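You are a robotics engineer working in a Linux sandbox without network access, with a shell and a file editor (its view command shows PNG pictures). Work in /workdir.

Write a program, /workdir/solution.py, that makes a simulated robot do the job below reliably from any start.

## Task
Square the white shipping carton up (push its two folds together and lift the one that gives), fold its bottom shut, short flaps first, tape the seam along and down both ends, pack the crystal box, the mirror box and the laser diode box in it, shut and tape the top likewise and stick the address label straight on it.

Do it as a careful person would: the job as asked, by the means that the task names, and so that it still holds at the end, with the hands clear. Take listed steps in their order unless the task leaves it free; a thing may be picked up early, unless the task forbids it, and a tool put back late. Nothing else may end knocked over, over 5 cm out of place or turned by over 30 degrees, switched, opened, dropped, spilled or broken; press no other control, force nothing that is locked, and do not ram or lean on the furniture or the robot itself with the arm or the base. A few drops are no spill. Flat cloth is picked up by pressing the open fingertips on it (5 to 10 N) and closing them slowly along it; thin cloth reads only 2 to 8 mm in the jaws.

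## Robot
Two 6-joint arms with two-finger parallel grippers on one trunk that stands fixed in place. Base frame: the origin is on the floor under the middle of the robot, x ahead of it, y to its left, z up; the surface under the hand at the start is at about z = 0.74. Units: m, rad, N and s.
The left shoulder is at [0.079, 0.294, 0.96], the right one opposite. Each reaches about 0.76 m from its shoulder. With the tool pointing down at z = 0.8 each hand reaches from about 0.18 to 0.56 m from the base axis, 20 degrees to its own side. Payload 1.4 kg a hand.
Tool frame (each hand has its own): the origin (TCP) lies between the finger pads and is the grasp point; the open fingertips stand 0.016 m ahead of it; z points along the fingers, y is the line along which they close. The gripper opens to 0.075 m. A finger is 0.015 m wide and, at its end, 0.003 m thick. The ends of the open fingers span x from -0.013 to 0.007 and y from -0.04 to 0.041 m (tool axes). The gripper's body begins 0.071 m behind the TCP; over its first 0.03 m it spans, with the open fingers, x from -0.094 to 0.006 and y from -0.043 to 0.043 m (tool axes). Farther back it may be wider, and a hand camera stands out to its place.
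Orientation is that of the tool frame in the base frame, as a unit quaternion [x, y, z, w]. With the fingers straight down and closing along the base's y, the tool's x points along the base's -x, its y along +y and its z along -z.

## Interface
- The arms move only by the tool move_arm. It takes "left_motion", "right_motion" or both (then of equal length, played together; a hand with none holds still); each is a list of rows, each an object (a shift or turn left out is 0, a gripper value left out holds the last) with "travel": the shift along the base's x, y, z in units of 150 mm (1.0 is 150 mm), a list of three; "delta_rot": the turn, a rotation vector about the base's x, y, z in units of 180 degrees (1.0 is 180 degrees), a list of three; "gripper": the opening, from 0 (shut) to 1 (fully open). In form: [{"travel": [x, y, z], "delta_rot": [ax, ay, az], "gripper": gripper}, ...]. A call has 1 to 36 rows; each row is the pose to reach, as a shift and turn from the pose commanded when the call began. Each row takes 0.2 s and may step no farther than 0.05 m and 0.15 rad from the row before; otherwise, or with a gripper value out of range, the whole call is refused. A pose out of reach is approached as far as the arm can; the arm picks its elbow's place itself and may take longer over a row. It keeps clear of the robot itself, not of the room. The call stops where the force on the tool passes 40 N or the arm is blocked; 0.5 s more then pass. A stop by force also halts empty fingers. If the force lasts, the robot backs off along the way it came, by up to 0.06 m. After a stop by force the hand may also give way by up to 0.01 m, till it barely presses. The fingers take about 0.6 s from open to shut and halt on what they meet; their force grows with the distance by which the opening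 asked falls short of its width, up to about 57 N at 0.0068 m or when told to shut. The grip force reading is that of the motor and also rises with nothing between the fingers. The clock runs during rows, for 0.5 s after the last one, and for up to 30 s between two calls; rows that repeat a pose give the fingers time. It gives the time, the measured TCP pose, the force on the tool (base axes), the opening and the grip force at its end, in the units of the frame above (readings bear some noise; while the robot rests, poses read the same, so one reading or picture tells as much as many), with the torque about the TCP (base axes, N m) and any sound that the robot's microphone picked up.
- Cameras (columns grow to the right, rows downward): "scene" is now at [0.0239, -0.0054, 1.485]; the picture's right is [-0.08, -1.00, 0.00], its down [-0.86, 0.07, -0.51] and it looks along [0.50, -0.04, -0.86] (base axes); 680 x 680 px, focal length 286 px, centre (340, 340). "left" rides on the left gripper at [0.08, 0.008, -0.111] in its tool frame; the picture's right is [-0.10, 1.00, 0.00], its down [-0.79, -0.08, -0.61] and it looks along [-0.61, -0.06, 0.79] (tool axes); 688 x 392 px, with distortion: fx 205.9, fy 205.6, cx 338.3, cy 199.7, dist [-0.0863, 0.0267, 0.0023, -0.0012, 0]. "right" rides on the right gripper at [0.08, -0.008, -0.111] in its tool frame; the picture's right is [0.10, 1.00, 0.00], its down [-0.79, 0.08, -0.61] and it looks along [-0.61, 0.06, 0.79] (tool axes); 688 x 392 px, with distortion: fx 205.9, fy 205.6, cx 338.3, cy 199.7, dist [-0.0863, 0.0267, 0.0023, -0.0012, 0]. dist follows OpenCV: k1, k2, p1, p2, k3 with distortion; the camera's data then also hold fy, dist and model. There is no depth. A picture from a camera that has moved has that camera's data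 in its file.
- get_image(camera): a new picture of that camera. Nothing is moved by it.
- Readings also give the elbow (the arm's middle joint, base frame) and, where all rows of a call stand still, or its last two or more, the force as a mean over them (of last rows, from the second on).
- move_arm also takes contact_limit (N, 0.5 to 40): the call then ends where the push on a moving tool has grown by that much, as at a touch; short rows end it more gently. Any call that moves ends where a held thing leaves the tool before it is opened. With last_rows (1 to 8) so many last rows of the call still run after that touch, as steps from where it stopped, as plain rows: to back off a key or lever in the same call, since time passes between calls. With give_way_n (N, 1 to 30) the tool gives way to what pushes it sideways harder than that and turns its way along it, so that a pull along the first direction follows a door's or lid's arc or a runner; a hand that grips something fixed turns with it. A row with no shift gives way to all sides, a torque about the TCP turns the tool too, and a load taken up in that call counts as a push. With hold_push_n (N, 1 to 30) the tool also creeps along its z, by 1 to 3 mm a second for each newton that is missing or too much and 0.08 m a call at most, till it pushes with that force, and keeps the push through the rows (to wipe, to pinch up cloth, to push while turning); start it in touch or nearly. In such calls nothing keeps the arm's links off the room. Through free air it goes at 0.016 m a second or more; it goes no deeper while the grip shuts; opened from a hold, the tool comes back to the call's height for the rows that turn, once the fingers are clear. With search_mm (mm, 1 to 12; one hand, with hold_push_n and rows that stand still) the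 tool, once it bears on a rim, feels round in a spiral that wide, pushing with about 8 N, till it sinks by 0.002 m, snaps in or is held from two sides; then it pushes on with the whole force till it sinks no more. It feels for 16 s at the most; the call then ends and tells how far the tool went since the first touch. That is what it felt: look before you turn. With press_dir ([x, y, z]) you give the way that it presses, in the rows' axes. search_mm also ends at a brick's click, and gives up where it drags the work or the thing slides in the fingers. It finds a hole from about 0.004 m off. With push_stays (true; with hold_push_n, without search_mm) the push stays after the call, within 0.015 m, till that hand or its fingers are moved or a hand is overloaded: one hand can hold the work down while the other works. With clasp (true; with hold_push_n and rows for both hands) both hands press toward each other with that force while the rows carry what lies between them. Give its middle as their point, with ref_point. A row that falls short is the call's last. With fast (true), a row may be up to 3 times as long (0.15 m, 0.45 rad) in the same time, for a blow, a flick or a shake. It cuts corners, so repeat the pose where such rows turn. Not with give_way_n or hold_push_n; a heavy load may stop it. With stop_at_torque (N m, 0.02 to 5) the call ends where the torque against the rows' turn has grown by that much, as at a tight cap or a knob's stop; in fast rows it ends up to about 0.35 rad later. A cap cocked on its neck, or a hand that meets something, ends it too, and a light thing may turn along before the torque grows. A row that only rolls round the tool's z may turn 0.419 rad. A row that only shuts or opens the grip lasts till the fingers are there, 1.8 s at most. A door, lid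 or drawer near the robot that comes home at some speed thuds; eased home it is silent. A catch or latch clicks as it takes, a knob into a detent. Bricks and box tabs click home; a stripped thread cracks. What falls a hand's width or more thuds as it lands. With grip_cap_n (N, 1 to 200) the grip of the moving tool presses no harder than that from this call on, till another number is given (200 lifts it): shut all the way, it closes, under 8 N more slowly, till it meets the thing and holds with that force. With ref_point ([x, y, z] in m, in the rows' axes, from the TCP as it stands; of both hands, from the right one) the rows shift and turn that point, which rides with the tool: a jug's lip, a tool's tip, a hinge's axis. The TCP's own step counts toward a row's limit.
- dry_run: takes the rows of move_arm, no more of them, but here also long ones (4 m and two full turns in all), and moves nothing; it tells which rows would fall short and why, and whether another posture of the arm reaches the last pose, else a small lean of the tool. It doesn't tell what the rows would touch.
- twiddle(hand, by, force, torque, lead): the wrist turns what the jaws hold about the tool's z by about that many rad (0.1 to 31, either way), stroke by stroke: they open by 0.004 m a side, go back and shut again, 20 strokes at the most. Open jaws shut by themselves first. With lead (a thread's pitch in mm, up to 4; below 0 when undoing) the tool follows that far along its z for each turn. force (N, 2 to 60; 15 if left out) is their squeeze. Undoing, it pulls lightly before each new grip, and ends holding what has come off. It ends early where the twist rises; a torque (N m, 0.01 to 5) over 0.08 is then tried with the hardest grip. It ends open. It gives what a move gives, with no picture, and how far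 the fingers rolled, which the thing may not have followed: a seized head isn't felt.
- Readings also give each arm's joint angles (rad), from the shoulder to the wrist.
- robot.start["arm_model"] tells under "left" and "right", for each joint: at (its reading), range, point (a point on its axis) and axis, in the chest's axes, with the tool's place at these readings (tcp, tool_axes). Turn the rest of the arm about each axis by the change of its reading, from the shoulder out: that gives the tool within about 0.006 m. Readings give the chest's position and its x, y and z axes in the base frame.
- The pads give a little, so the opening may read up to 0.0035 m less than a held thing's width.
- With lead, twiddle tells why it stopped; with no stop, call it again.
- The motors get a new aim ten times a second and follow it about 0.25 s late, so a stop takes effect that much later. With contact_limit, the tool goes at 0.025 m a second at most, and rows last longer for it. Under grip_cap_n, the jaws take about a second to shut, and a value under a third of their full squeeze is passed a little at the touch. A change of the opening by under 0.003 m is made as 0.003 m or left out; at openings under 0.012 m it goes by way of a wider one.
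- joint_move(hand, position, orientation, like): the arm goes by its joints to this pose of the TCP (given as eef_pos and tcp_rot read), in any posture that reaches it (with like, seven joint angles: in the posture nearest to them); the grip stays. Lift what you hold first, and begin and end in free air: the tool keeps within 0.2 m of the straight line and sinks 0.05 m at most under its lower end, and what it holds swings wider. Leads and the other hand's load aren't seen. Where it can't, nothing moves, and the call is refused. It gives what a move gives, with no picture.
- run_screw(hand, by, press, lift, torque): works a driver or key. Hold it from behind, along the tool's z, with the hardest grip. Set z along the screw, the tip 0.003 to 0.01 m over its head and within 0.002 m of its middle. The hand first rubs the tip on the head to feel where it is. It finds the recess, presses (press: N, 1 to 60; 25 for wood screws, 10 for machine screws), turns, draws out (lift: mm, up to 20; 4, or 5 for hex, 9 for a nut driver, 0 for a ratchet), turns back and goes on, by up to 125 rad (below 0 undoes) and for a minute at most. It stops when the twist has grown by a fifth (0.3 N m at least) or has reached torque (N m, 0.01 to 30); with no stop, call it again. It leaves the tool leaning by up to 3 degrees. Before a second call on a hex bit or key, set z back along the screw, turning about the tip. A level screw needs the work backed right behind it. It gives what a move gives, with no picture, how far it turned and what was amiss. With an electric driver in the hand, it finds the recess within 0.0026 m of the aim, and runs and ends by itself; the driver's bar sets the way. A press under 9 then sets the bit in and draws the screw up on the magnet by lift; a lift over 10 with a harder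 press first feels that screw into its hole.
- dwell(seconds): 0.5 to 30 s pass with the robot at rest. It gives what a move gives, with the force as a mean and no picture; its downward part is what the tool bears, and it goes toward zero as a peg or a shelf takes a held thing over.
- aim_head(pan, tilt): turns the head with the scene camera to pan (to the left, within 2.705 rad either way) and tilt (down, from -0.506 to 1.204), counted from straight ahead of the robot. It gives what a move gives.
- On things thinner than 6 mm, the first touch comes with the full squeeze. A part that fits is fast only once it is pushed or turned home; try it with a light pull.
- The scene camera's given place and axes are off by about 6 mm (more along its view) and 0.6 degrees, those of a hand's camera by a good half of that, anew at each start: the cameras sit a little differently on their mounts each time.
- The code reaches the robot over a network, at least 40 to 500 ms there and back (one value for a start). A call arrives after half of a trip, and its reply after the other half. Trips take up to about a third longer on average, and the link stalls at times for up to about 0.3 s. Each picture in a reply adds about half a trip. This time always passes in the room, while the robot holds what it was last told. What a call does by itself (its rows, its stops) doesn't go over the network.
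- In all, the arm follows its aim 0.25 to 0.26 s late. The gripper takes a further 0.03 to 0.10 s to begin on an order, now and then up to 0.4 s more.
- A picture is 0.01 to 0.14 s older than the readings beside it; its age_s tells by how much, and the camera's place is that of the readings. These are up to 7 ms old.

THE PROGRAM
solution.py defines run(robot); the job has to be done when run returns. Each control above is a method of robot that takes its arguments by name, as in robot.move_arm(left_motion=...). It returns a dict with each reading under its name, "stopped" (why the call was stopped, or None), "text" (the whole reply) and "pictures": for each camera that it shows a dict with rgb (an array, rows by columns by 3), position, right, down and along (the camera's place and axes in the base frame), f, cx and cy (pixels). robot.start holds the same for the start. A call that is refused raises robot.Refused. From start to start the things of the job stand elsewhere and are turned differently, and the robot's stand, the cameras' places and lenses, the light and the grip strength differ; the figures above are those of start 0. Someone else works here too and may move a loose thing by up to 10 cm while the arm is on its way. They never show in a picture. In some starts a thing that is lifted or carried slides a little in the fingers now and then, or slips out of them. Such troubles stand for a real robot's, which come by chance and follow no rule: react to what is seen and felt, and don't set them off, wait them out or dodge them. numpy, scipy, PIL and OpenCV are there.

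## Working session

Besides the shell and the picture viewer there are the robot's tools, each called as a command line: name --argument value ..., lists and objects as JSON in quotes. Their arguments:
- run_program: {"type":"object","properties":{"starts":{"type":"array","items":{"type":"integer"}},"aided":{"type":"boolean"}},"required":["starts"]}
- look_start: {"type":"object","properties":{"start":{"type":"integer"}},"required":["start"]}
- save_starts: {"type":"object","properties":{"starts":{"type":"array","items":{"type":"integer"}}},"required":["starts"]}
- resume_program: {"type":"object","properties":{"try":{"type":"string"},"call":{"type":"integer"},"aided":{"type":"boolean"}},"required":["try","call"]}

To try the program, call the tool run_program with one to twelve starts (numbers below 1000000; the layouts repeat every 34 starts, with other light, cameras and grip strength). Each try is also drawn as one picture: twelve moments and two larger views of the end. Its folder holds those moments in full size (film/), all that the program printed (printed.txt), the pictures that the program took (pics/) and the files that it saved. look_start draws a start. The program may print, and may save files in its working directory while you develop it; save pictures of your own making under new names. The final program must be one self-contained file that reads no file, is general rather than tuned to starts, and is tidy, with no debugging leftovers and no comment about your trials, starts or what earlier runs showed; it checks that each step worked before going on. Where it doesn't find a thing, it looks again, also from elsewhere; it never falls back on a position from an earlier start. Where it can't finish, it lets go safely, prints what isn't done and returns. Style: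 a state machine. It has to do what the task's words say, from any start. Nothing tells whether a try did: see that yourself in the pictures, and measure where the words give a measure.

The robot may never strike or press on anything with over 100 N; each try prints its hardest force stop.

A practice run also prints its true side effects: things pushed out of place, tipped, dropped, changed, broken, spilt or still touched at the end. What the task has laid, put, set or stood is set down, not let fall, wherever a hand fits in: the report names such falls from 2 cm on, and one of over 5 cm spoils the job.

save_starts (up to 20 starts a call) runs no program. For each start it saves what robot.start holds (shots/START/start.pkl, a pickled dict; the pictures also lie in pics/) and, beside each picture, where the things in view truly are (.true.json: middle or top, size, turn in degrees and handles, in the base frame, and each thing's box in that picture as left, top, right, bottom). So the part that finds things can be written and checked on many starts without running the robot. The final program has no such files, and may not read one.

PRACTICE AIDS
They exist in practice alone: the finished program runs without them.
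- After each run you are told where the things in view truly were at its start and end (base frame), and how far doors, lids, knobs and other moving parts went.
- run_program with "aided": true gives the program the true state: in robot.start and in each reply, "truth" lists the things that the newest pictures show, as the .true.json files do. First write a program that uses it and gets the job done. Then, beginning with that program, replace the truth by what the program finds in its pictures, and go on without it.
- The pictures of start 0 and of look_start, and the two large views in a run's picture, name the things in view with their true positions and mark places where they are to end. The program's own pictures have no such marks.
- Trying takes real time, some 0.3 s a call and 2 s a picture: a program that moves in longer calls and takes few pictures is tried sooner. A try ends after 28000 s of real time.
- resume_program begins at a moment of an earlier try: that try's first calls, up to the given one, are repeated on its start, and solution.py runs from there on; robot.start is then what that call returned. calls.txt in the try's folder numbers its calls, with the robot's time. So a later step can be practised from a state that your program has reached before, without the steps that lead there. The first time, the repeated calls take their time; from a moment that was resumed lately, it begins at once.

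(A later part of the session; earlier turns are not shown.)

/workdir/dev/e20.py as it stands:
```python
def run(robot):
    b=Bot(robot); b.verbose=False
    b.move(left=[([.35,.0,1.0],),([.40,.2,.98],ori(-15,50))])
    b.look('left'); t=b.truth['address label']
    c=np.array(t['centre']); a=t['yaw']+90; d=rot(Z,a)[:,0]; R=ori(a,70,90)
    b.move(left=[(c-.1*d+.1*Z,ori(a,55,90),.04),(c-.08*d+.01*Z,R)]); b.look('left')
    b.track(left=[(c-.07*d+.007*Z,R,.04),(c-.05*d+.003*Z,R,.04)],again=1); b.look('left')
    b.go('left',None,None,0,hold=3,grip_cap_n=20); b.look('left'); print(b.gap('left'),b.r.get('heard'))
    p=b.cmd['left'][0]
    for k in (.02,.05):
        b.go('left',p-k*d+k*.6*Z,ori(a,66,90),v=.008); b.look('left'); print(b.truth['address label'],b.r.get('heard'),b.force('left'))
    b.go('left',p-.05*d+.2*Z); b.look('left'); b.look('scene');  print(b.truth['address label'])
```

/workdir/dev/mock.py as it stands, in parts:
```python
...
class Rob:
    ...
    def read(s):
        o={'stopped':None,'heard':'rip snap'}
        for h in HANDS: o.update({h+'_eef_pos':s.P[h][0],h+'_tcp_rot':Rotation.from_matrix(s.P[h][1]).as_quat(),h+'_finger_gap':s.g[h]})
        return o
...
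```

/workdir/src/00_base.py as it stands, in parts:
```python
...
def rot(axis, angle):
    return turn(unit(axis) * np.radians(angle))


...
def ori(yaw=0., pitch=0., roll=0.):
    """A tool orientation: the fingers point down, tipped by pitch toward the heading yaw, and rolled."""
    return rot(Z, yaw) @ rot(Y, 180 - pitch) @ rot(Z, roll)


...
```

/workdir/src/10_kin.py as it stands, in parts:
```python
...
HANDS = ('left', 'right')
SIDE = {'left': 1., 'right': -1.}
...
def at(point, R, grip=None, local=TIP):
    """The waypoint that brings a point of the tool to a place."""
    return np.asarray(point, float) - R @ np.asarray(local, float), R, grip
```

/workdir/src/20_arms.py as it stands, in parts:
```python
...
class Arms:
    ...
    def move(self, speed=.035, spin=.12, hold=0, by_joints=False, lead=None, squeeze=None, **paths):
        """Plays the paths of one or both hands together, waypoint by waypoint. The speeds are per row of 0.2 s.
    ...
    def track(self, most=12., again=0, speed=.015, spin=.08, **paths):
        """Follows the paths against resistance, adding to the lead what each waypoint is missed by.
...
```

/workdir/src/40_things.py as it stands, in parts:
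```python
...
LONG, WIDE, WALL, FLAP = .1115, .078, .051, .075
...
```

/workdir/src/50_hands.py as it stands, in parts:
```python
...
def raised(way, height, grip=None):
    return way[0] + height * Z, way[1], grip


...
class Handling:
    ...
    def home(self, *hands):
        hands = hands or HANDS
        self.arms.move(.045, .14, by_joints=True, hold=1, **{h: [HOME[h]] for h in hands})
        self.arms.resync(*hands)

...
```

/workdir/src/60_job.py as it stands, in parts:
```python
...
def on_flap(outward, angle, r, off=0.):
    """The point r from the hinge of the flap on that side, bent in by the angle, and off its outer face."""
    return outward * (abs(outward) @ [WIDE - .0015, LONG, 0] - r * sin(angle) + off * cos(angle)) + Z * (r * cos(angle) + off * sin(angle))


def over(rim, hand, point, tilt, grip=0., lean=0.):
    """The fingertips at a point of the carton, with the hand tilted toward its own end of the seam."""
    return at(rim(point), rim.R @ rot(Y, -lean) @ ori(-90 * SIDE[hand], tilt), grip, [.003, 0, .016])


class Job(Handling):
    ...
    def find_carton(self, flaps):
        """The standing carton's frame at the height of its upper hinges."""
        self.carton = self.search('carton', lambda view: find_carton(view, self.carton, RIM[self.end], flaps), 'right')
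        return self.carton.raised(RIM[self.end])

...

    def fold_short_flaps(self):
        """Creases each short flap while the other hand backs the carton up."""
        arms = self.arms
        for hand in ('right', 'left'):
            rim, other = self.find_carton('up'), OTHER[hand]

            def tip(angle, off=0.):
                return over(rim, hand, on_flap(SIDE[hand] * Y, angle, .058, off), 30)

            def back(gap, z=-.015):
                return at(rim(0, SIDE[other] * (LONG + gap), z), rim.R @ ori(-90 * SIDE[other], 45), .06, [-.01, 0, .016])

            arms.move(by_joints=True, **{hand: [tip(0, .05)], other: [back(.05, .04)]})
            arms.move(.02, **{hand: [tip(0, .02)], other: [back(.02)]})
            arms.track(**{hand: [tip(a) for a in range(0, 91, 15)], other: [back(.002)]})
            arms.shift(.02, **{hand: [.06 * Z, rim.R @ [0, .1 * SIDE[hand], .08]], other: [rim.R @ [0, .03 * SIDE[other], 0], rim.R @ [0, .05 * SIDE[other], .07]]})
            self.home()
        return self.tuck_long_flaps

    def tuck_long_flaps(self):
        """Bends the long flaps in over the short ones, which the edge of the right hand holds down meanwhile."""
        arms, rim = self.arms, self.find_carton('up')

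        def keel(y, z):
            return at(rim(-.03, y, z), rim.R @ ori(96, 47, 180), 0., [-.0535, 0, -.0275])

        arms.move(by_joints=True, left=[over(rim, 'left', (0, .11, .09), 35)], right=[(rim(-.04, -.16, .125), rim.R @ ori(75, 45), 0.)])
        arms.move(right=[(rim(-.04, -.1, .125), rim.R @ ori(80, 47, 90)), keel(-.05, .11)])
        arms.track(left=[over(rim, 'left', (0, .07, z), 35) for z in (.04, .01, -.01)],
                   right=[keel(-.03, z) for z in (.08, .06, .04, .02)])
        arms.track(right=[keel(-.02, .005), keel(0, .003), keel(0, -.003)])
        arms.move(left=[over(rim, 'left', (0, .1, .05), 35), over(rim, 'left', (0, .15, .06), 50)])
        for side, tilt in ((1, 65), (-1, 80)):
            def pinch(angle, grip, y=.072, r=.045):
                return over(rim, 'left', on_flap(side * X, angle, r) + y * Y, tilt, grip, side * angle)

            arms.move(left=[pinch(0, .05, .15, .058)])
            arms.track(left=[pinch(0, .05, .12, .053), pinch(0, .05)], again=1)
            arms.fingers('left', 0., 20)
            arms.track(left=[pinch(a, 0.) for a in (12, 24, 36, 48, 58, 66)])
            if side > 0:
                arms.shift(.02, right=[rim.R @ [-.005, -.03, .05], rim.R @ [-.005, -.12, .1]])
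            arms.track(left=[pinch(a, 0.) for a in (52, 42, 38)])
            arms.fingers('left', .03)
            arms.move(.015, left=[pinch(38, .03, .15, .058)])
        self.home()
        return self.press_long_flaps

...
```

```bash
cd /workdir; cat dev/harness.py dev/build.py dev/lg.sh dev/mock.py; ALL=1 dev/lg.sh 065_start0 fold_short_flaps 60
```

```text
# ======== development harness (not in the final program)
import pickle as _pk, base64 as _b64, traceback as _tb, sys as _sys
_LOG = open('log.txt', 'w'); _MEM = []; _T = {}; _J = [None]; _N = [0]
def log(*a): print(*a, file=_LOG, flush=True)
def _trs():
    T = {k.replace('white shipping ', ''): v for k, v in _T.items()}; o = ''
    if 'carton' in T: t = T['carton']; o += f"C{t['centre']} y{t['yaw']:.0f} t{t['tilt']}"
    A = {k.split()[1][:2] + k.split()[2][0]: t['now'] for k, t in T.items() if 'now' in t}
    if 'baw' in A: o += f" w{180 - A['baw']:.0f}"
    for k in sorted(A, key=lambda k: k[::-1]):
        if k[2] != 'w' and abs(A[k]) > 2.5: o += f' {k}={A[k]:.0f}'
    return o
def _trc():
    t = _T.get('white shipping carton')
    if not t: return ''
    c = np.array(t['centre']); yaw = t['yaw'] + 90
    if t['tilt'] > 45: c = c + rot(Z, yaw) @ [.0765, 0, 0]
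    return f"T({c[0]:.3f},{c[1]:.3f},{yaw:.1f})"
def _ff(f): return 'None' if f is None else f'({f.p[0]:.3f},{f.p[1]:.3f},{f.yaw:.1f})'
class _Rob:
    def __init__(s, r): s.r = r; s.start = r.start; s.Refused = r.Refused; s.t = r.start['time_s']
    def __getattr__(s, k):
        f = getattr(s.r, k)
        def g(**kw):
            o = f(**kw); _N[0] += 1; s.t = o.get('time_s', s.t)
            if o.get('truth'): _T.update({t['name']: t for t in o['truth']})
            if k == 'get_image' and KEEP: _PICS.append(dict(t=s.t, cam=kw['camera'], pic=o['pictures'][kw['camera']], truth=dict(_T), who=_who(), read={k: v for k, v in _J[0].arms.last.items() if k.startswith(('left_', 'right_'))}))
            return o
        return g
_PICS = []
def _who():
    f = _sys._getframe(2); L = []
    while f:
        if isinstance(f.f_locals.get('self'), Handling) and f.f_code.co_name not in ('run', 'w'): L.append(f'{f.f_code.co_name}:{f.f_lineno}')
        f = f.f_back
    return '<'.join(L[:2])
_mv = Arms.move
def _move(s, *a, **k):
    try: _mv(s, *a, **k)
    finally:
        o = f'  {_N[0]} [{s.robot.t:.0f}] {_who()}'
        for h in HANDS:
            if h in k:
                p, R = s.pose(h); g = s.goal[h]
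                o += f" {h[0]} e{np.round((p - g[0]) * 1e3).astype(int).tolist()} a{np.degrees(np.linalg.norm(rotvec(R @ g[1].T))):.0f} F{np.round(s.push(h)).astype(int).tolist()} g{s.gap(h) * 1e3:.0f} m{np.degrees(s.margin(h, [g])):.0f}"
        log(o.replace(', ', ','), s.heard, s.last['stopped'] or '', '|', _trs())
Arms.move = _move
def _spy(name):
    f = globals()[name]
    def w(*a, **k):
        o = f(*a, **k); log('  ?', name, *[x for x in a if isinstance(x, (str, int, float))], _ff(o) if o is None or isinstance(o, Frame) else (_ff(o[0]), np.round(o[1], 1).tolist()), _trc()); return o
    globals()[name] = w
for _n in [n for n in list(globals()) if n.startswith('find_') or n == 'refine']: _spy(_n)
def _wrap_state(name):
    f = getattr(Job, name)
    def w(self):
        _MEM.append(dict(call=_N[0], state=name, job={k: (('F', *v.pose) if isinstance(v, Frame) else {n: ('F', *b.pose) for n, b in v.items()} if k == 'boxes' else v) for k, v in vars(self).items() if k not in ('robot', 'arms', 'eyes', 'survey')},
                         arms={k: v for k, v in vars(self.arms).items() if k not in ('robot', 'last')}, eyes={k: v for k, v in vars(self.eyes).items() if k not in ('robot', 'arms')}))
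        _MEM[-1] = _pk.loads(_pk.dumps(_MEM[-1])); _pk.dump(_MEM, open('memo.pkl', 'wb'))
        log(f'== {name} {self.end} call {_N[0]} t {self.robot.t:.0f} |', _trs())
        if STOP and name == STOP[0] and self.end == STOP[1] and self.strips >= STOP[2] and len(_MEM) > 1: return None
        try: return f(self)
        except Exception as e: log('!!', name, repr(e)); raise
    w.__name__ = name; setattr(Job, name, w)
for _n in STATES: _wrap_state(_n)
def run(robot):
    j = _J[0] = Job(_Rob(robot))
    if RESUME:
        m = _pk.loads(_b64.b64decode(RESUME)); _N[0] = m['call']; un = lambda v: Frame(*v[1:]) if isinstance(v, tuple) and v[:1] == ('F',) else {n: un(b) for n, b in v.items()} if isinstance(v, dict) else v
        vars(j).update({k: un(v) for k, v in m['job'].items()}); vars(j.arms).update(m['arms']); vars(j.eyes).update(m['eyes']); j.survey = getattr(j, m['state'])
    try: j.run()
    except Exception: log(_tb.format_exc()); print(_tb.format_exc()[-600:])
    log('END', _trs(), {h: np.round(np.r_[np.degrees(e[:6]), e[6:] * 1e3], 1).tolist() for h, e in j.arms.error.items()})
    if KEEP: _pk.dump(_PICS, open('pics.pkl', 'wb'))
"""build.py [final] [stop=state,end,strips] [keep] [resume=RUN:state[:nth]]"""
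import sys,glob,re,pickle,base64,py_compile
src=''.join(open(f).read() for f in sorted(glob.glob('/workdir/src/*.py'))); A=dict((a.split('=')+[''])[:2] for a in sys.argv[1:])
if 'final' not in A:
    states=sorted(set(re.findall(r'(?:return|else|state =) self\.(\w+)(?![\w(\[.])',src))&set(re.findall(r'def (\w+)\(self\):',src))|{'survey'}); res=None
    stop=(A['stop'].split(',')+['bottom',0][len(A['stop'].split(','))-1:]) if 'stop' in A else None
    if stop: stop[2]=int(stop[2])
    if 'resume' in A:
        r=A['resume'].split(':'); d=glob.glob(f'/workdir/runs/{r[0]}')[0]; M=[m for m in pickle.load(open(d+'/memo.pkl','rb')) if m['state']==r[1]]; m=M[int(r[2]) if len(r)>2 else 0]
        res=base64.b64encode(pickle.dumps(m)).decode(); print('resume',r[0],'call',m['call'])
    src+=f'\nSTATES={states}\nSTOP={stop}\nKEEP={"keep" in A}\nRESUME={res!r}\n'+open('/workdir/dev/harness.py').read()
open('/workdir/solution.py','w').write(src); py_compile.compile('/workdir/solution.py',doraise=True)
#!/bin/bash
# lg.sh run from-state [nlines] [nth]   (consecutive lines of one caller are cut to the last; ALL=1 keeps them)
f=$(ls -d /workdir/runs/$1 | tail -1)/log.txt
n=$(grep -n "^== $2" $f | sed -n "${4:-1}p" | cut -d: -f1)
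tail -n +${n:-1} $f | grep -v " home:" | awk -v all=$ALL '{k=($2 ~ /^\[/)?$3:NR; if(NR>1&&(k!=pk||all))print pl; pk=k; pl=$0} END{print pl}' | head -${3:-40} | sed -E 's/ +/ /g; s/, /,/g; s/([[,(-])0\./\1./g; s/ \[[0-9]+\] [a-z_]+:/ :/; s/<[a-z_]+:[0-9]+//; s/ a[0-4] / /g; s/ m[2-9][0-9]//g; s/ t0 / /' | cut -c1-170
"""kinematic check of states: mock.py state[,state..] [end] [dx dy dyaw]"""
import glob,sys
exec(''.join(open(f).read() for f in sorted(glob.glob('/workdir/src/[0-9]*.py'))))
def hand_points(g):
    P=[]
    for z in np.linspace(.016,-.071,9):
        t=np.interp(-z,[-.016,.02,.055,.071],[.003,.0095,.027,.027]); f=np.interp(-z,[-.016,.02,.071],[-.01,-.042,-.094])
        P+=[[x,s*(g/2+y),z] for x in np.linspace(f,.006,5) for s in (1,-1) for y in (0,t)]
    P+=[[x,y,z] for x in np.linspace(-.094,.006,6) for y in np.linspace(-.043,.043,5) for z in (-.071,-.1)]
    P+=[[-.044+.043*cos(a),.043*sin(a),z] for a in range(0,360,30) for z in np.arange(-.2,-.1,.02)]
    P+=[[x,y,z] for x in np.linspace(0,.095,6) for y in (-.02,.02) for z in (-.1,-.13)]
    return np.array(P)
def arm_points(h,p,R,g):
    q=joints(h,p,R); A=turn(q[0]*Z); fore=q[1]+q[2]-ELBOW_SET; el=shoulder(h)+A@[.02+UPPER_ARM*np.sin(q[1]),0,UPPER_ARM*np.cos(q[1])]; w=el+A@[FOREARM*np.sin(fore),0,FOREARM*np.cos(fore)]; c=p-R@WRIST_TO_TCP
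    B=[a+t*(b-a)+.035*d for a,b in ((el,w),(w,c)) for t in np.linspace(0,1,6) for d in np.r_[np.eye(3),-np.eye(3)]]
    return np.r_[p+hand_points(g)@R.T,B]
def dist(P,f,c):
    L=f.local(P); d=np.maximum(c.min(0)-L,L-c.max(0)); return np.where(d.max(1)>0,np.linalg.norm(np.maximum(d,0),axis=1),d.max(1))
class Rob:
    Refused=KeyError
    def __init__(s):
        s.P={h:HOME[h] for h in HANDS}; s.g={h:OPEN for h in HANDS}; s.start=s.read(); s.rows=[]
    def read(s):
        o={'stopped':None,'heard':'rip snap'}
        for h in HANDS: o.update({h+'_eef_pos':s.P[h][0],h+'_tcp_rot':Rotation.from_matrix(s.P[h][1]).as_quat(),h+'_finger_gap':s.g[h]})
        return o
    def dwell(s,**k): return s.read()
    def move_arm(s,**k):
        P0=dict(s.P)
        for i in range(max(len(k.get(h+'_motion',[])) for h in HANDS)):
            for h in HANDS:
                if h+'_motion' in k:
                    r=k[h+'_motion'][i]; s.P[h]=(P0[h][0]+.15*np.array(r['travel']),turn(np.pi*np.array(r['delta_rot']))@P0[h][1]); s.g[h]=r.get('gripper',s.g[h]/OPEN)*OPEN
            s.rows.append((dict(s.P),dict(s.g)))
        return s.read()
A=sys.argv; R_=Rob(); j=Job(R_); j.end=A[2] if len(A)>2 else 'bottom'; d=[float(v) for v in A[3:6]] or [0,0,0]
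here=Frame(j.spot.p[0]+d[0],j.spot.p[1]+d[1],d[2]); j.carton=here; j.label=Frame(.45,.225,1); j.gun=j.gun_home=Frame(.4,-.46,-110)
j.boxes={n:Frame(.3+.1*i,.3,0) for i,n in enumerate(BOXES)}
SOL={}; OUT=[]
def tube(): SOL['c']=(here,lying_parts(j.end=='top')[0].corners); return here,88.
def carton(flaps,**k): SOL['c']=(here,block(WIDE,LONG,(0,RIM[j.end]+{'up':FLAP,'loose':.05,'shut':.004}[flaps]))); return here.raised(RIM[j.end])
j.find_tube=tube; j.find_carton=carton; j.check_hold=lambda *a:None
j.search=lambda what,*a:{'flat carton':Frame(*here(0,-FLAT_SHIFT)[:2],here.yaw),'tape gun':j.gun,'address label':j.label}.get(what) or j.boxes[what]
j.eyes.look=lambda *a:None; refine=lambda v,p,f,*a:f
for f in glob.glob('/workdir/dev/mock_extra.py'): exec(open(f).read())
_mv=Arms.move
def mv(s,*a,**k):
    R_.rows=[]; _mv(s,*a,**k); f=sys._getframe(1)
    while not isinstance(f.f_locals.get('self'),Handling): f=f.f_back
    w=f'{f.f_code.co_name}:{f.f_lineno}'; o={}
    for h in HANDS:
        if h in k:
            pts=[arm_points(h,*P[h],g[h]) for P,g in R_.rows]; m=[s.margin(h,[P[h]]) for P,g in R_.rows[::2]]+[s.margin(h,[s.goal[h]])]
            c=[dist(x,*SOL['c']).min() for x in pts] if SOL else [1]
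            o[h]=[np.degrees(min(m)),1e3*min(c),1e3*c[-1],1e3*min(x[:,2].min() for x in pts)-740,1e3*min(dist(x,j.label,FEEDER_SHAPE).min() for x in pts)]
    P,g=R_.rows[-1]; a,b=(arm_points(h,*P[h],g[h])[::2] for h in HANDS); hh=np.linalg.norm(a[:,None]-b,axis=2).min()*1e3
    if OUT and OUT[-1][0]==w:
        for h in o: OUT[-1][1][h]=np.minimum(OUT[-1][1].get(h,o[h]),o[h])
        OUT[-1][2]=min(hh,OUT[-1][2])
    else: OUT.append([w,o,hh])
Arms.move=mv
for st in A[1].split(','): getattr(j,st)()
print('margin, carton(min,end), table, feeder')
for w,o,hh in OUT: print(w,*[h[0]+str([int(min(x,99)) for x in v]).replace(' ','') for h,v in o.items()],f'hh{hh:.0f}' if hh<40 else '')
== fold_short_flaps bottom call 105 t 181 | C[.319,-.062,.866] y-90 t90 w90
 ? find_carton 0.175 up (.398,-.062,.3) T(.396,-.062,.0)
 107 :1040 l e[0,2,0] F[0,-1,0] g60 r e[-3,-2,-1] F[0,0,0] g0 m8 | C[.319,-.062,.866] y-90 t90 w90
 108 :1041 l e[2,0,3] F[0,-1,-1] g60 r e[-1,0,-1] F[0,0,0] g0 m10 | C[.319,-.062,.866] y-90 t90 w90
 109 :1042 l e[-1,2,1] F[0,-1,-1] g60 r e[-2,-3,0] F[0,1,0] g0 m12 | C[.319,-.057,.866] y-90 t90 w90 leb=3 rib=4
 110 :1042 l e[-1,3,1] F[1,-2,-2] g60 r e[1,-9,-2] F[0,2,0] g0 m14 | C[.321,-.057,.867] y-89 t90 w90 leb=3 rib=10
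 111 :1042 l e[0,3,-1] F[1,-3,-2] g60 r e[3,-7,3] F[0,3,-2] g0 m16 | C[.323,-.057,.866] y-88 t90 w90 leb=4 rib=23
 112 :1042 l e[0,3,-1] F[1,-3,-2] g60 r e[1,-2,1] F[0,3,-2] g0 m19 | C[.322,-.057,.867] y-89 t90 w90 leb=4 rib=41
 113 :1042 l e[1,3,-1] F[0,-4,-2] g60 r e[0,0,1] F[0,3,-2] g0 | C[.322,-.057,.866] y-89 t90 w90 leb=4 rib=57
 114 :1042 l e[0,3,-2] F[0,-4,-2] g60 r e[0,1,5] F[0,4,-4] g0 | C[.322,-.057,.866] y-89 t90 w90 leb=4 rib=68
 115 :1042 l e[1,2,-2] F[0,-4,-1] g60 r e[0,4,4] F[0,3,-5] g0 | C[.322,-.057,.866] y-89 t90 w90 leb=4 rib=88
 116 :1043 l e[-3,0,-4] F[0,1,1] g60 r e[1,0,-3] F[0,0,1] g0 m3 | C[.321,-.046,.866] y-89 t90 w89 rib=43
 ? find_carton 0.175 up (.399,-.047,1.4) T(.397,-.045,1.0)
 119 :1040 l e[0,3,1] F[0,-1,-1] g0 r e[0,-1,2] F[0,1,-1] g60 m11 | C[.321,-.046,.866] y-89 t90 w89 rib=43
 120 :1041 l e[-1,2,0] F[0,0,0] g0 r e[1,-2,2] F[0,1,-1] g60 | C[.321,-.046,.866] y-89 t90 w89 rib=43
 121 :1042 l e[-2,3,0] F[0,0,0] g0 r e[0,-2,-2] F[0,0,1] g60 | C[.321,-.052,.867] y-88 t90 w89 leb=3 rib=43
 122 :1042 l e[-1,8,-1] F[0,-2,-1] g0 r e[0,-4,-3] F[0,1,1] g60 | C[.316,-.055,.868] y-86 t90 w87 leb=8 rib=43
 123 :1042 l e[0,11,-1] F[0,-3,-1] g0 r e[0,-8,-5] F[0,2,1] g60 | C[.314,-.059,.872] y-84 t90 w85 leb=12 rib=43
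 124 :1042 l e[2,12,3] F[0,-5,-3] g0 r e[1,-8,-3] F[0,3,1] g60 | C[.297,-.063,.871] y-75 t89 w76 bab=-11 leb=19 rib=44
 125 :1042 l e[-2,-8,4] F[0,-4,-4] g0 r e[0,-1,1] F[0,4,0] g60 | C[.291,-.066,.866] y-58 t90 w57 bab=-17 leb=14 rib=31 frb=-6
 126 :1042 l e[5,-8,16] F[1,-5,-8] g0 r e[-1,2,1] F[0,3,0] g60 | C[.299,-.06,.866] y-57 t90 w52 bab=-18 leb=13 rib=29 frb=-6
 127 :1042 l e[10,-12,23] a5 F[1,-5,-12] g0 r e[-1,5,3] F[0,2,0] g60 | C[.305,-.05,.866] y-57 t90 w46 bab=-22 leb=11 rib=31 frb=-6
 128 :1043 l e[1,1,-4] F[0,0,1] g0 r e[0,1,-5] F[0,-1,2] g60 m7 | C[.289,.057,.883] y-79 t75 w76 bab=-16 leb=9 rib=32
== tuck_long_flaps bottom call 129 t 223 | C[.249,.112,.866] y-41 t90 w76 bab=-7 leb=6 rib=33
 ? find_carton 0.175 up None T(.299,.170,49.0)
 131 :753 r e[-1,2,-1] F[0,0,1] g60 m9 | C[.249,.112,.866] y-41 t90 w76 bab=-7 leb=6 rib=33
 ? find_carton 0.175 up None T(.299,.170,49.0)
 ? find_carton 0.175 up None T(.299,.170,49.0)
 135 :753 r e[1,0,0] F[0,0,0] g60 m9 | C[.249,.112,.866] y-41 t90 w76 bab=-7 leb=6 rib=33
 ? find_carton 0.175 up None T(.299,.170,49.0)
 ? find_carton 0.175 up None T(.299,.170,49.0)
!! tuck_long_flaps Failed('the carton is not to be seen')
 139 :1098 l e[0,0,0] F[0,0,-1] g20 m14 | C[.249,.112,.866] y-41 t90 w76 bab=-7 leb=6 rib=33
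 140 :1099 l e[17,-1,-3] F[0,0,2] g20 m-3 | C[.249,.112,.866] y-41 t90 w76 bab=-7 leb=6 rib=33
 142 :1098 r e[0,0,0] F[0,0,2] g75 m9 | C[.249,.112,.866] y-41 t90 w76 bab=-7 leb=6 rib=33
 143 :1099 r e[30,-33,-2] a11 F[0,0,1] g75 m-10 | C[.249,.112,.866] y-41 t90 w76 bab=-7 leb=6 rib=33
END C[.249,.112,.866] y-41 t90 w76 bab=-7 leb=6 rib=33 {'left': [-.8,1.4,-.8,5.3,3.6,1.1,21.3,-3.5,-.4],'right': [-.1,-1.6,1.0,-2.7,.6,.3,-6.9,-2.7,-3.9]}
```

```bash
cd /workdir; python3 - <<'E'
import re
p='src/60_job.py'; s=open(p).read()
a=s.index('    def fold_short_flaps(self):'); b=s.index('    def tuck_long_flaps(self):')
s=s[:a]+'''    def fold_short_flaps(self):
        """Ploughs both short flaps in from above with the fingers' slanted edges, which keeps the carton on the table."""
        arms, rim = self.arms, self.find_carton('up')

        def plough(hand, angle, off=0.):
            up = np.interp(angle, (0, 35), (.012, .035))
            R = rim.R @ rot(Y, -10) @ ori(-90 * SIDE[hand], np.interp(angle, (0, 35, 90), (0, 11, 33)))
            if angle <= 35:
                return at(rim(on_flap(SIDE[hand] * Y, angle, FLAP, off)), R, 0., [-.01 - .7 * up, 0, .016 - .7 * up])
            return at(rim(on_flap(SIDE[hand] * Y, angle, FLAP - up)), R, 0., [np.interp(angle, (60, 75), (-.01, .004)), 0, .016])

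        arms.move(by_joints=True, **{h: [plough(h, 0, .06)] for h in HANDS})
        arms.move(.015, **{h: [plough(h, 0, .008)] for h in HANDS})
        arms.track(9., **{h: [plough(h, a) for a in (0, 12, 24, 35, 50, 65, 80, 95, 102)] for h in HANDS})
        arms.move(.02, **{h: [plough(h, 65), raised(plough(h, 65), .04), over(rim, h, (0, .17 * s, .08), 25)] for h, s in SIDE.items()})
        self.home()
        return self.tuck_long_flaps

'''+s[b:]
open(p,'w').write(s)
E
python3 dev/mock.py fold_short_flaps,tuck_long_flaps,press_long_flaps; python3 dev/mock.py fold_short_flaps top; python3 dev/build.py resume=065_start0:fold_short_flaps keep
```

```text
margin, carton(min,end), table, feeder
fold_short_flaps:1039 l[10,43,43,99,99] r[12,43,43,99,99] 
fold_short_flaps:1040 l[7,6,6,99,99] r[17,6,6,99,99] 
fold_short_flaps:1041 l[6,-53,-53,99,99] r[17,-53,-53,99,99] 
fold_short_flaps:1042 l[12,-49,47,99,99] r[4,-49,47,99,99] 
home:745 l[10,65,99,99,99] r[4,68,99,99,99] 
tuck_long_flaps:1053 l[10,13,13,99,99] r[12,53,53,99,99] 
tuck_long_flaps:1054 r[14,34,35,99,99] 
tuck_long_flaps:1055 l[23,-53,-53,99,99] r[11,-53,-53,99,99] hh39
tuck_long_flaps:1057 r[4,-74,-74,99,99] hh21
tuck_long_flaps:1058 l[33,-37,30,99,99] 
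tuck_long_flaps:1063 l[25,30,33,99,99] 
tuck_long_flaps:1064 l[25,-29,-29,99,99] 
tuck_long_flaps:1065 l[30,-8,-8,99,99] 
tuck_long_flaps:1066 l[28,-44,-44,99,88] hh38
tuck_long_flaps:1068 r[6,-60,24,99,99] 
tuck_long_flaps:1069 l[33,-44,-43,99,89] 
tuck_long_flaps:1070 l[44,-43,-43,99,98] 
tuck_long_flaps:1071 l[33,-31,33,99,97] 
tuck_long_flaps:1063 l[13,33,36,99,93] 
tuck_long_flaps:1064 l[14,-29,-29,99,91] 
tuck_long_flaps:1065 l[26,-8,-8,99,92] 
tuck_long_flaps:1066 l[8,-41,-41,99,91] 
tuck_long_flaps:1069 l[9,-41,-41,99,95] 
tuck_long_flaps:1070 l[14,-41,-41,99,95] 
tuck_long_flaps:1071 l[6,-28,36,99,95] 
home:745 l[10,45,99,99,99] r[12,14,99,99,99] 
press_long_flaps:1082 l[10,57,57,99,99] r[9,54,57,99,99] 
press_long_flaps:1083 l[15,12,12,99,99] r[18,12,12,99,99] 
press_long_flaps:1084 l[24,-52,-52,99,99] r[35,-52,-52,99,99] hh36
press_long_flaps:1086 l[21,-37,50,99,99] r[6,-37,50,99,99] 
home:745 l[10,58,99,99,99] r[6,57,99,99,99] 
margin, carton(min,end), table, feeder
fold_short_flaps:1039 l[11,43,43,99,99] r[13,43,43,99,99] 
fold_short_flaps:1040 l[24,6,6,99,99] r[33,6,6,99,99] 
fold_short_flaps:1041 l[23,-53,-53,93,70] r[33,-53,-53,93,99] 
fold_short_flaps:1042 l[29,-49,47,99,91] r[20,-49,47,99,99] 
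home:745 l[10,66,99,99,99] r[12,69,99,99,99] 
resume 065_start0 call 105
```

resume_program --try "065_start0" --call 105 --aided true

```text
start 0: the program ran to its end; ended at 283 s after 63 calls; force stops 0; side effects: none; picture: runs/066_start0/film.png
truly, at the start (base frame, m): white shipping carton middle [0.437, -0.125, 0.742], turned -103.0 degrees; crystal box middle [0.468, 0.185, 0.757], turned 37.0 degrees; white shipping carton inside top [0.394, -0.115, 0.818], turned -103.0 degrees; mirror box middle [0.447, 0.085, 0.757], turned 26.0 degrees; laser diode box middle [0.326, 0.143, 0.755], turned 22.0 degrees; address label middle [0.585, 0.142, 0.815], turned -89.0 degrees; white shipping carton front bottom flap middle [0.35, -0.105, 0.742], turned to 0.0 degrees (shut 90.0, open 0.0); white shipping carton left bottom flap middle [0.362, -0.072, 0.748], turned to 0.0 degrees (shut 90.0, open 0.0); white shipping carton back bottom flap middle [0.316, -0.251, 0.751], turned to 0.0 degrees (shut 90.0, open 0.0); white shipping carton left wall middle [0.445, -0.091, 0.748], turned to 2.0 degrees (shut 90.0, open 0.0); white shipping carton back wall middle [0.403, -0.271, 0.751], turned to 178.0 degrees (shut 90.0, open 0.0); white shipping carton left top flap middle [0.528, -0.11, 0.748], turned to 0.0 degrees (shut 90.0, open 0.0); white shipping carton front top flap middle [0.523, -0.145, 0.742], turned to 0.0 degrees (shut 90.0, open 0.0); white shipping carton back top flap middle [0.489, -0.291, 0.751], turned to 0.0 degrees (shut 90.0, open 0.0); label feeder middle [0.611, 0.142, 0.777], turned -89.0 degrees
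truly, at the end (base frame, m): white shipping carton middle [0.319, -0.115, 0.866], turned -92.0 degrees; crystal box middle [0.468, 0.185, 0.757], turned 37.0 degrees; white shipping carton inside top [0.395, -0.117, 0.911], turned -92.0 degrees; mirror box middle [0.392, 0.297, 0.757], turned 1.0 degrees; laser diode box middle [0.326, 0.143, 0.755], turned 22.0 degrees; address label middle [0.585, 0.142, 0.815], turned -89.0 degrees; red tape gun middle [0.38, -0.548, 0.769], turned -110.0 degrees; white shipping carton right wall middle [0.392, -0.23, 0.866], turned to 89.6 degrees (shut 90.0, open 0.0); white shipping carton right bottom flap middle [0.393, -0.192, 0.917], turned to 83.7 degrees (shut 90.0, open 0.0); white shipping carton left wall middle [0.399, -0.006, 0.866], turned to 89.6 degrees (shut 90.0, open 0.0); white shipping carton right top flap middle [0.391, -0.23, 0.782], turned to 0.1 degrees (shut 90.0, open 0.0); white shipping carton left bottom flap middle [0.398, -0.044, 0.917], turned to 84.8 degrees (shut 90.0, open 0.0); white shipping carton front bottom flap middle [0.337, -0.115, 0.951], turned to 28.9 degrees (shut 90.0, open 0.0); white shipping carton left top flap middle [0.399, -0.006, 0.782], turned to 0.2 degrees (shut 90.0, open 0.0); white shipping carton back bottom flap middle [0.457, -0.12, 0.952], turned to 23.8 degrees (shut 90.0, open 0.0); white shipping carton front top flap middle [0.318, -0.115, 0.778], turned to -0.1 degrees (shut 90.0, open 0.0)
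truly, parts that move: white shipping carton front bottom flap turns from 90 (shut) to 0 (open) degrees: 0 at the start, -15.4 to 60.5 on the way, 28.9 at the end; white shipping carton left bottom flap turns from 90 (shut) to 0 (open) degrees: 0 at the start, 0 to 111.2 on the way, 84.8 at the end; white shipping carton back bottom flap turns from 90 (shut) to 0 (open) degrees: 0 at the start, -20.6 to 59.1 on the way, 23.8 at the end; white shipping carton left wall turns from 90 (shut) to 0 (open) degrees: 2 at the start, 2 to 135 on the way, 89.6 at the end; white shipping carton back wall turns from 90 (shut) to 0 (open) degrees: 178 at the start, 45 to 178 on the way, 90.4 at the end; white shipping carton left top flap turns from 90 (shut) to 0 (open) degrees: 0 at the start, 0 to 2.9 on the way, 0.2 at the end; white shipping carton front top flap turns from 90 (shut) to 0 (open) degrees: 0 at the start, -5.5 to 5.5 on the way, -0.1 at the end; white shipping carton back top flap turns from 90 (shut) to 0 (open) degrees: 0 at the start, -0.4 to 15.9 on the way, 2.6 at the end
tuck_long_flaps: the arm was stopped (left hand out of reach, approached as far as the arm can)
Not done: tuck_long_flaps and all that follows it.
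```

```bash
cd /workdir; ALL=1 dev/lg.sh 066_start0 fold_short_flaps 16; dev/lg.sh 066_start0 tuck_long_flaps 30
```

```text
== fold_short_flaps bottom call 105 t 182 | 
 ? find_carton 0.175 up (.398,-.062,.4) T(.396,-.062,.0)
 107 :1039 l e[0,1,-1] F[0,0,0] g0 r e[-3,-1,-1] F[0,0,0] g0 m15 | C[.319,-.062,.866] y-90 t90 w90
 108 :1040 l e[2,1,1] F[0,0,0] g0 m16 r e[-2,0,-3] F[0,0,1] g0 m13 | C[.319,-.062,.866] y-90 t90 w90
 109 :1041 l e[1,0,1] F[0,0,0] g0 m16 r e[-1,1,-2] F[0,0,1] g0 m13 | C[.319,-.062,.866] y-90 t90 w90
 110 :1041 l e[0,2,6] F[0,0,-2] g0 r e[0,-5,6] F[0,0,-2] g0 m16 | C[.321,-.062,.866] y-90 t90 w90 rib=3
 111 :1041 l e[4,3,15] F[1,-1,-7] g0 r e[4,-2,15] F[2,1,-7] g0 | C[.326,-.062,.866] y-90 t90 w90 leb=11 rib=14 bat=5
 112 :1041 l e[-2,2,0] F[1,-1,-6] g0 r e[2,-4,-5] F[0,1,-4] g0 | C[.323,-.061,.866] y-90 t90 w90 leb=30 rib=32
 113 :1041 l e[0,18,-10] a5 F[0,-3,-3] g0 r e[-1,-15,-6] F[0,4,-2] g0 | C[.322,-.06,.866] y-90 t90 w90 leb=30 rib=30
 114 :1041 l e[-1,29,-6] a7 F[0,-7,-4] g0 r e[-2,-23,0] a5 F[0,7,-4] g0 | C[.322,-.06,.866] y-90 t90 w90 leb=28 rib=33
 115 :1041 l e[-4,-14,0] F[0,-5,-2] g0 r e[-2,22,6] a5 F[1,4,-4] g0 | C[.328,-.125,.866] y-88 t90 w92 leb=12 rib=42
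 116 :1041 l e[-5,-28,2] a6 F[0,1,1] g0 r e[-5,18,-3] a5 F[0,0,0] g0 | C[.329,-.149,.866] y-87 t90 w92 leb=12 rib=38
 117 :1041 l e[1,-6,1] F[0,0,1] g0 r e[0,5,-1] F[0,0,1] g0 | C[.329,-.149,.866] y-87 t90 w92 leb=12 rib=38
 118 :1042 l e[-2,0,-4] F[0,0,1] g0 r e[-2,1,1] F[0,0,0] g0 m1 | C[.329,-.149,.866] y-87 t90 w92 leb=12 rib=38
== tuck_long_flaps bottom call 119 t 203 | C[.329,-.149,.866] y-87 t90 w92 leb=12 rib=38
 ? find_carton 0.175 up (.405,-.140,3.0) T(.405,-.145,3.0)
== tuck_long_flaps bottom call 119 t 203 | C[.329,-.149,.866] y-87 t90 w92 leb=12 rib=38
 ? find_carton 0.175 up (.405,-.140,3.0) T(.405,-.145,3.0)
 121 :1053 l e[0,1,2] F[0,0,-1] g0 r e[23,-8,1] a6 F[0,1,-1] g0 m-5 | C[.329,-.149,.866] y-87 t90 w92 leb=12 rib=38
 122 :1054 r e[2,-1,0] F[0,1,0] g0 m5 | C[.329,-.149,.866] y-87 t90 w92 leb=12 rib=38
 126 :1055 l e[-2,0,-5] F[0,1,-4] g0 r e[0,1,7] F[0,2,-3] g0 | C[.329,-.146,.866] y-87 t90 w91 leb=111 rib=72
 129 :1057 r e[-1,0,2] F[0,3,-3] g0 | C[.326,-.125,.866] y-88 t90 w91 leb=107 rib=105
 130 :1058 l e[-1,1,-2] F[0,0,0] g0 | C[.326,-.125,.866] y-88 t90 w91 leb=87 rib=105
 131 :1063 l e[-2,1,-1] F[0,0,0] g50 | C[.326,-.125,.866] y-88 t90 w91 leb=87 rib=105
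 134 :1064 l e[2,-1,3] F[0,-1,-1] g50 | C[.326,-.125,.866] y-88 t90 w91 leb=87 rib=105
 135 :1065 l e[2,0,1] F[0,0,0] g3 | C[.324,-.125,.866] y-87 t90 w90 leb=87 rib=105
 141 :1066 l e[0,-3,13] F[2,-2,-3] g4 | C[.329,-.125,.866] y-84 t86 w88 bab=58 leb=88 rib=107 frb=-15 frt=-5
 142 :1068 r e[16,-1,-6] a6 F[0,-1,0] g0 m-5 | C[.328,-.126,.866] y-84 t86 w87 bab=59 leb=86 rib=99 frb=-15 frt=-6
 145 :1069 l e[1,0,2] F[0,0,-2] g3 | C[.328,-.127,.867] y-82 t90 w88 bab=39 leb=83 rib=88 frb=-4
 146 :1070 l e[-2,2,-4] F[1,-1,-2] g30 | C[.327,-.127,.866] y-82 t90 w88 bab=32 leb=81 rib=88 frb=-4
 147 :1071 l e[1,-1,-1] F[-2,2,1] g30 | C[.325,-.123,.866] y-80 t90 w88 bab=30 leb=80 rib=88 frb=-4
 148 :1063 l e[1,2,2] F[0,-2,-1] g50 | C[.325,-.123,.866] y-80 t90 w88 bab=30 leb=80 rib=88 frb=-4
 151 :1064 l e[0,0,1] F[1,-2,-1] g50 | C[.325,-.123,.866] y-80 t90 w88 bab=30 leb=80 rib=88 frb=-4
 152 :1065 l e[1,-2,2] F[0,0,0] g3 | C[.325,-.121,.866] y-87 t90 w87 bab=28 leb=80 rib=88
 158 :1066 l e[10,-3,27] a8 F[-3,-1,-16] g17 m18 | C[.348,-.116,.877] y-93 t96 w90 bab=24 leb=83 rib=84 frb=27 bat=16
 161 :1069 l e[-9,2,-11] F[1,-2,-5] g3 | C[.316,-.115,.866] y-91 t90 w89 bab=24 leb=87 rib=85 frb=41 bat=3
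 162 :1070 l e[0,0,0] F[0,0,0] g30 | C[.318,-.115,.866] y-92 t90 w90 bab=24 leb=85 rib=84 frb=29 bat=3
!! tuck_long_flaps Failed('the arm was stopped (left hand out of reach,approached as far as the arm can)')
 163 :1097 l e[-1,0,-1] F[0,0,0] g50 | C[.319,-.115,.866] y-92 t90 w90 bab=24 leb=85 rib=84 frb=29 bat=3
 164 :1098 l e[3,3,-35] F[-1,1,6] g50 | C[.319,-.115,.866] y-92 t90 w90 bab=24 leb=85 rib=84 frb=29 bat=3
 166 :1097 r e[0,0,0] F[0,0,0] g20 m1 | C[.319,-.115,.866] y-92 t90 w90 bab=24 leb=85 rib=84 frb=29 bat=3
 167 :1098 r e[52,-8,-8] a19 F[0,0,0] g20 m-18 | C[.319,-.115,.866] y-92 t90 w90 bab=24 leb=85 rib=84 frb=29 bat=3
END C[.319,-.115,.866] y-92 t90 w90 bab=24 leb=85 rib=84 frb=29 bat=3 {'left': [-.8,1.4,-.8,5.3,3.6,1.1,21.3,-3.5,-.4],'right': [-.1,-1.6,1.0,-2.7,.6,.3,-6.9,-2.7,-3.9]}
```

```bash
cd /workdir; ALL=1 dev/lg.sh 066_start0 tuck_long_flaps 50 | sed -n '3,12p;18,24p;35,44p'; ls dev; grep -n "pinch\|keel" dev/e1[3-9].py dev/e20.py | head -40
```

```text
 121 :1053 l e[0,1,2] F[0,0,-1] g0 r e[23,-8,1] a6 F[0,1,-1] g0 m-5 | C[.329,-.149,.866] y-87 t90 w92 leb=12 rib=38
 122 :1054 r e[2,-1,0] F[0,1,0] g0 m5 | C[.329,-.149,.866] y-87 t90 w92 leb=12 rib=38
 123 :1055 l e[2,-2,19] F[1,-2,-5] g0 r e[1,-2,-2] F[0,0,0] g0 m15 | C[.329,-.15,.866] y-87 t90 w92 leb=33 rib=38
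 124 :1055 l e[5,-12,15] F[1,-1,-6] g0 r e[1,0,3] F[0,1,0] g0 m19 | C[.33,-.15,.866] y-87 t90 w92 leb=62 rib=42
 125 :1055 l e[4,-9,3] F[0,1,-5] g0 r e[0,0,5] F[0,2,-2] g0 | C[.329,-.146,.866] y-87 t90 w91 leb=98 rib=53
 126 :1055 l e[-2,0,-5] F[0,1,-4] g0 r e[0,1,7] F[0,2,-3] g0 | C[.329,-.146,.866] y-87 t90 w91 leb=111 rib=72
 127 :1057 r e[1,1,7] F[0,2,-3] g0 | C[.328,-.141,.866] y-87 t90 w91 leb=110 rib=91
 128 :1057 r e[-1,0,-1] F[0,2,-2] g0 | C[.326,-.125,.866] y-88 t90 w91 leb=107 rib=102
 129 :1057 r e[-1,0,2] F[0,3,-3] g0 | C[.326,-.125,.866] y-88 t90 w91 leb=107 rib=105
 130 :1058 l e[-1,1,-2] F[0,0,0] g0 | C[.326,-.125,.866] y-88 t90 w91 leb=87 rib=105
 136 :1066 l e[3,-1,3] F[0,0,0] g3 | C[.324,-.125,.866] y-87 t90 w90 bab=10 leb=87 rib=105
 137 :1066 l e[2,-1,4] F[0,0,0] g3 | C[.324,-.125,.866] y-87 t90 w90 bab=23 leb=87 rib=105
 138 :1066 l e[2,1,3] F[0,0,-1] g3 | C[.324,-.125,.866] y-87 t90 w90 bab=36 leb=87 rib=105
 139 :1066 l e[0,-1,3] F[0,-1,-1] g3 | C[.323,-.125,.866] y-86 t90 w90 bab=47 leb=87 rib=105
 140 :1066 l e[-1,-2,8] F[2,-2,-2] g4 | C[.323,-.125,.866] y-86 t89 w89 bab=54 leb=87 rib=105 frb=-8
 141 :1066 l e[0,-3,13] F[2,-2,-3] g4 | C[.329,-.125,.866] y-84 t86 w88 bab=58 leb=88 rib=107 frb=-15 frt=-5
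 142 :1068 r e[16,-1,-6] a6 F[0,-1,0] g0 m-5 | C[.328,-.126,.866] y-84 t86 w87 bab=59 leb=86 rib=99 frb=-15 frt=-6
 153 :1066 l e[6,-3,7] F[0,0,-1] g3 | C[.331,-.124,.873] y-86 t92 w88 bab=25 leb=80 rib=87 frb=6
 154 :1066 l e[6,-3,12] a5 F[-1,0,-2] g3 | C[.332,-.125,.878] y-87 t93 w90 bab=19 leb=80 rib=82 frb=14
 155 :1066 l e[12,-3,21] a8 F[-2,0,-6] g4 | C[.341,-.125,.887] y-86 t97 w90 bab=18 leb=81 rib=81 frb=18
 156 :1066 l e[5,-3,23] a7 F[-2,0,-9] g11 | C[.339,-.118,.881] y-91 t96 w90 bab=19 leb=81 rib=82 frb=20 bat=7
 157 :1066 l e[10,-2,25] a8 F[-3,-1,-13] g14 m19 | C[.347,-.116,.879] y-92 t96 w90 bab=21 leb=82 rib=82 frb=23 bat=14
 158 :1066 l e[10,-3,27] a8 F[-3,-1,-16] g17 m18 | C[.348,-.116,.877] y-93 t96 w90 bab=24 leb=83 rib=84 frb=27 bat=16
 159 :1069 l e[-14,3,-12] a10 F[-2,1,-8] g4 | C[.311,-.112,.867] y-94 t90 w90 bab=25 leb=88 rib=88 frb=60 frt=6
 160 :1069 l e[-14,6,-12] a6 F[0,-2,-7] g4 | C[.311,-.111,.866] y-92 t90 w89 bab=24 leb=87 rib=86 frb=47 frt=4
 161 :1069 l e[-9,2,-11] F[1,-2,-5] g3 | C[.316,-.115,.866] y-91 t90 w89 bab=24 leb=87 rib=85 frb=41 bat=3
 162 :1070 l e[0,0,0] F[0,0,0] g30 | C[.318,-.115,.866] y-92 t90 w90 bab=24 leb=85 rib=84 frb=29 bat=3
aid.py
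b.sh
build.py
cal1.py
cal2.py
cam.py
cm.py
core.py
dv.py
e1.py
e10.py
e11.py
e12.py
e13.py
e14.py
e15.py
e16.py
e17.py
e18.py
e19.py
e2.py
e20.py
e21.py
e3.py
e4.py
e5.py
e6.py
e7.py
e8.py
e9.py
flip.py
gun.py
harness.py
hc.py
hc10.py
hc2.py
hc3.py
hc4.py
hc5.py
hc6.py
hc7.py
hc8.py
hc9.py
k.py
lg.sh
mk.sh
mkr.sh
mock.py
pf.py
pv.py
r1.py
s1.py
s2.py
sheet.py
tables.pkl
tables.py
tp.py
vt.py
x1.py
zl.py
```

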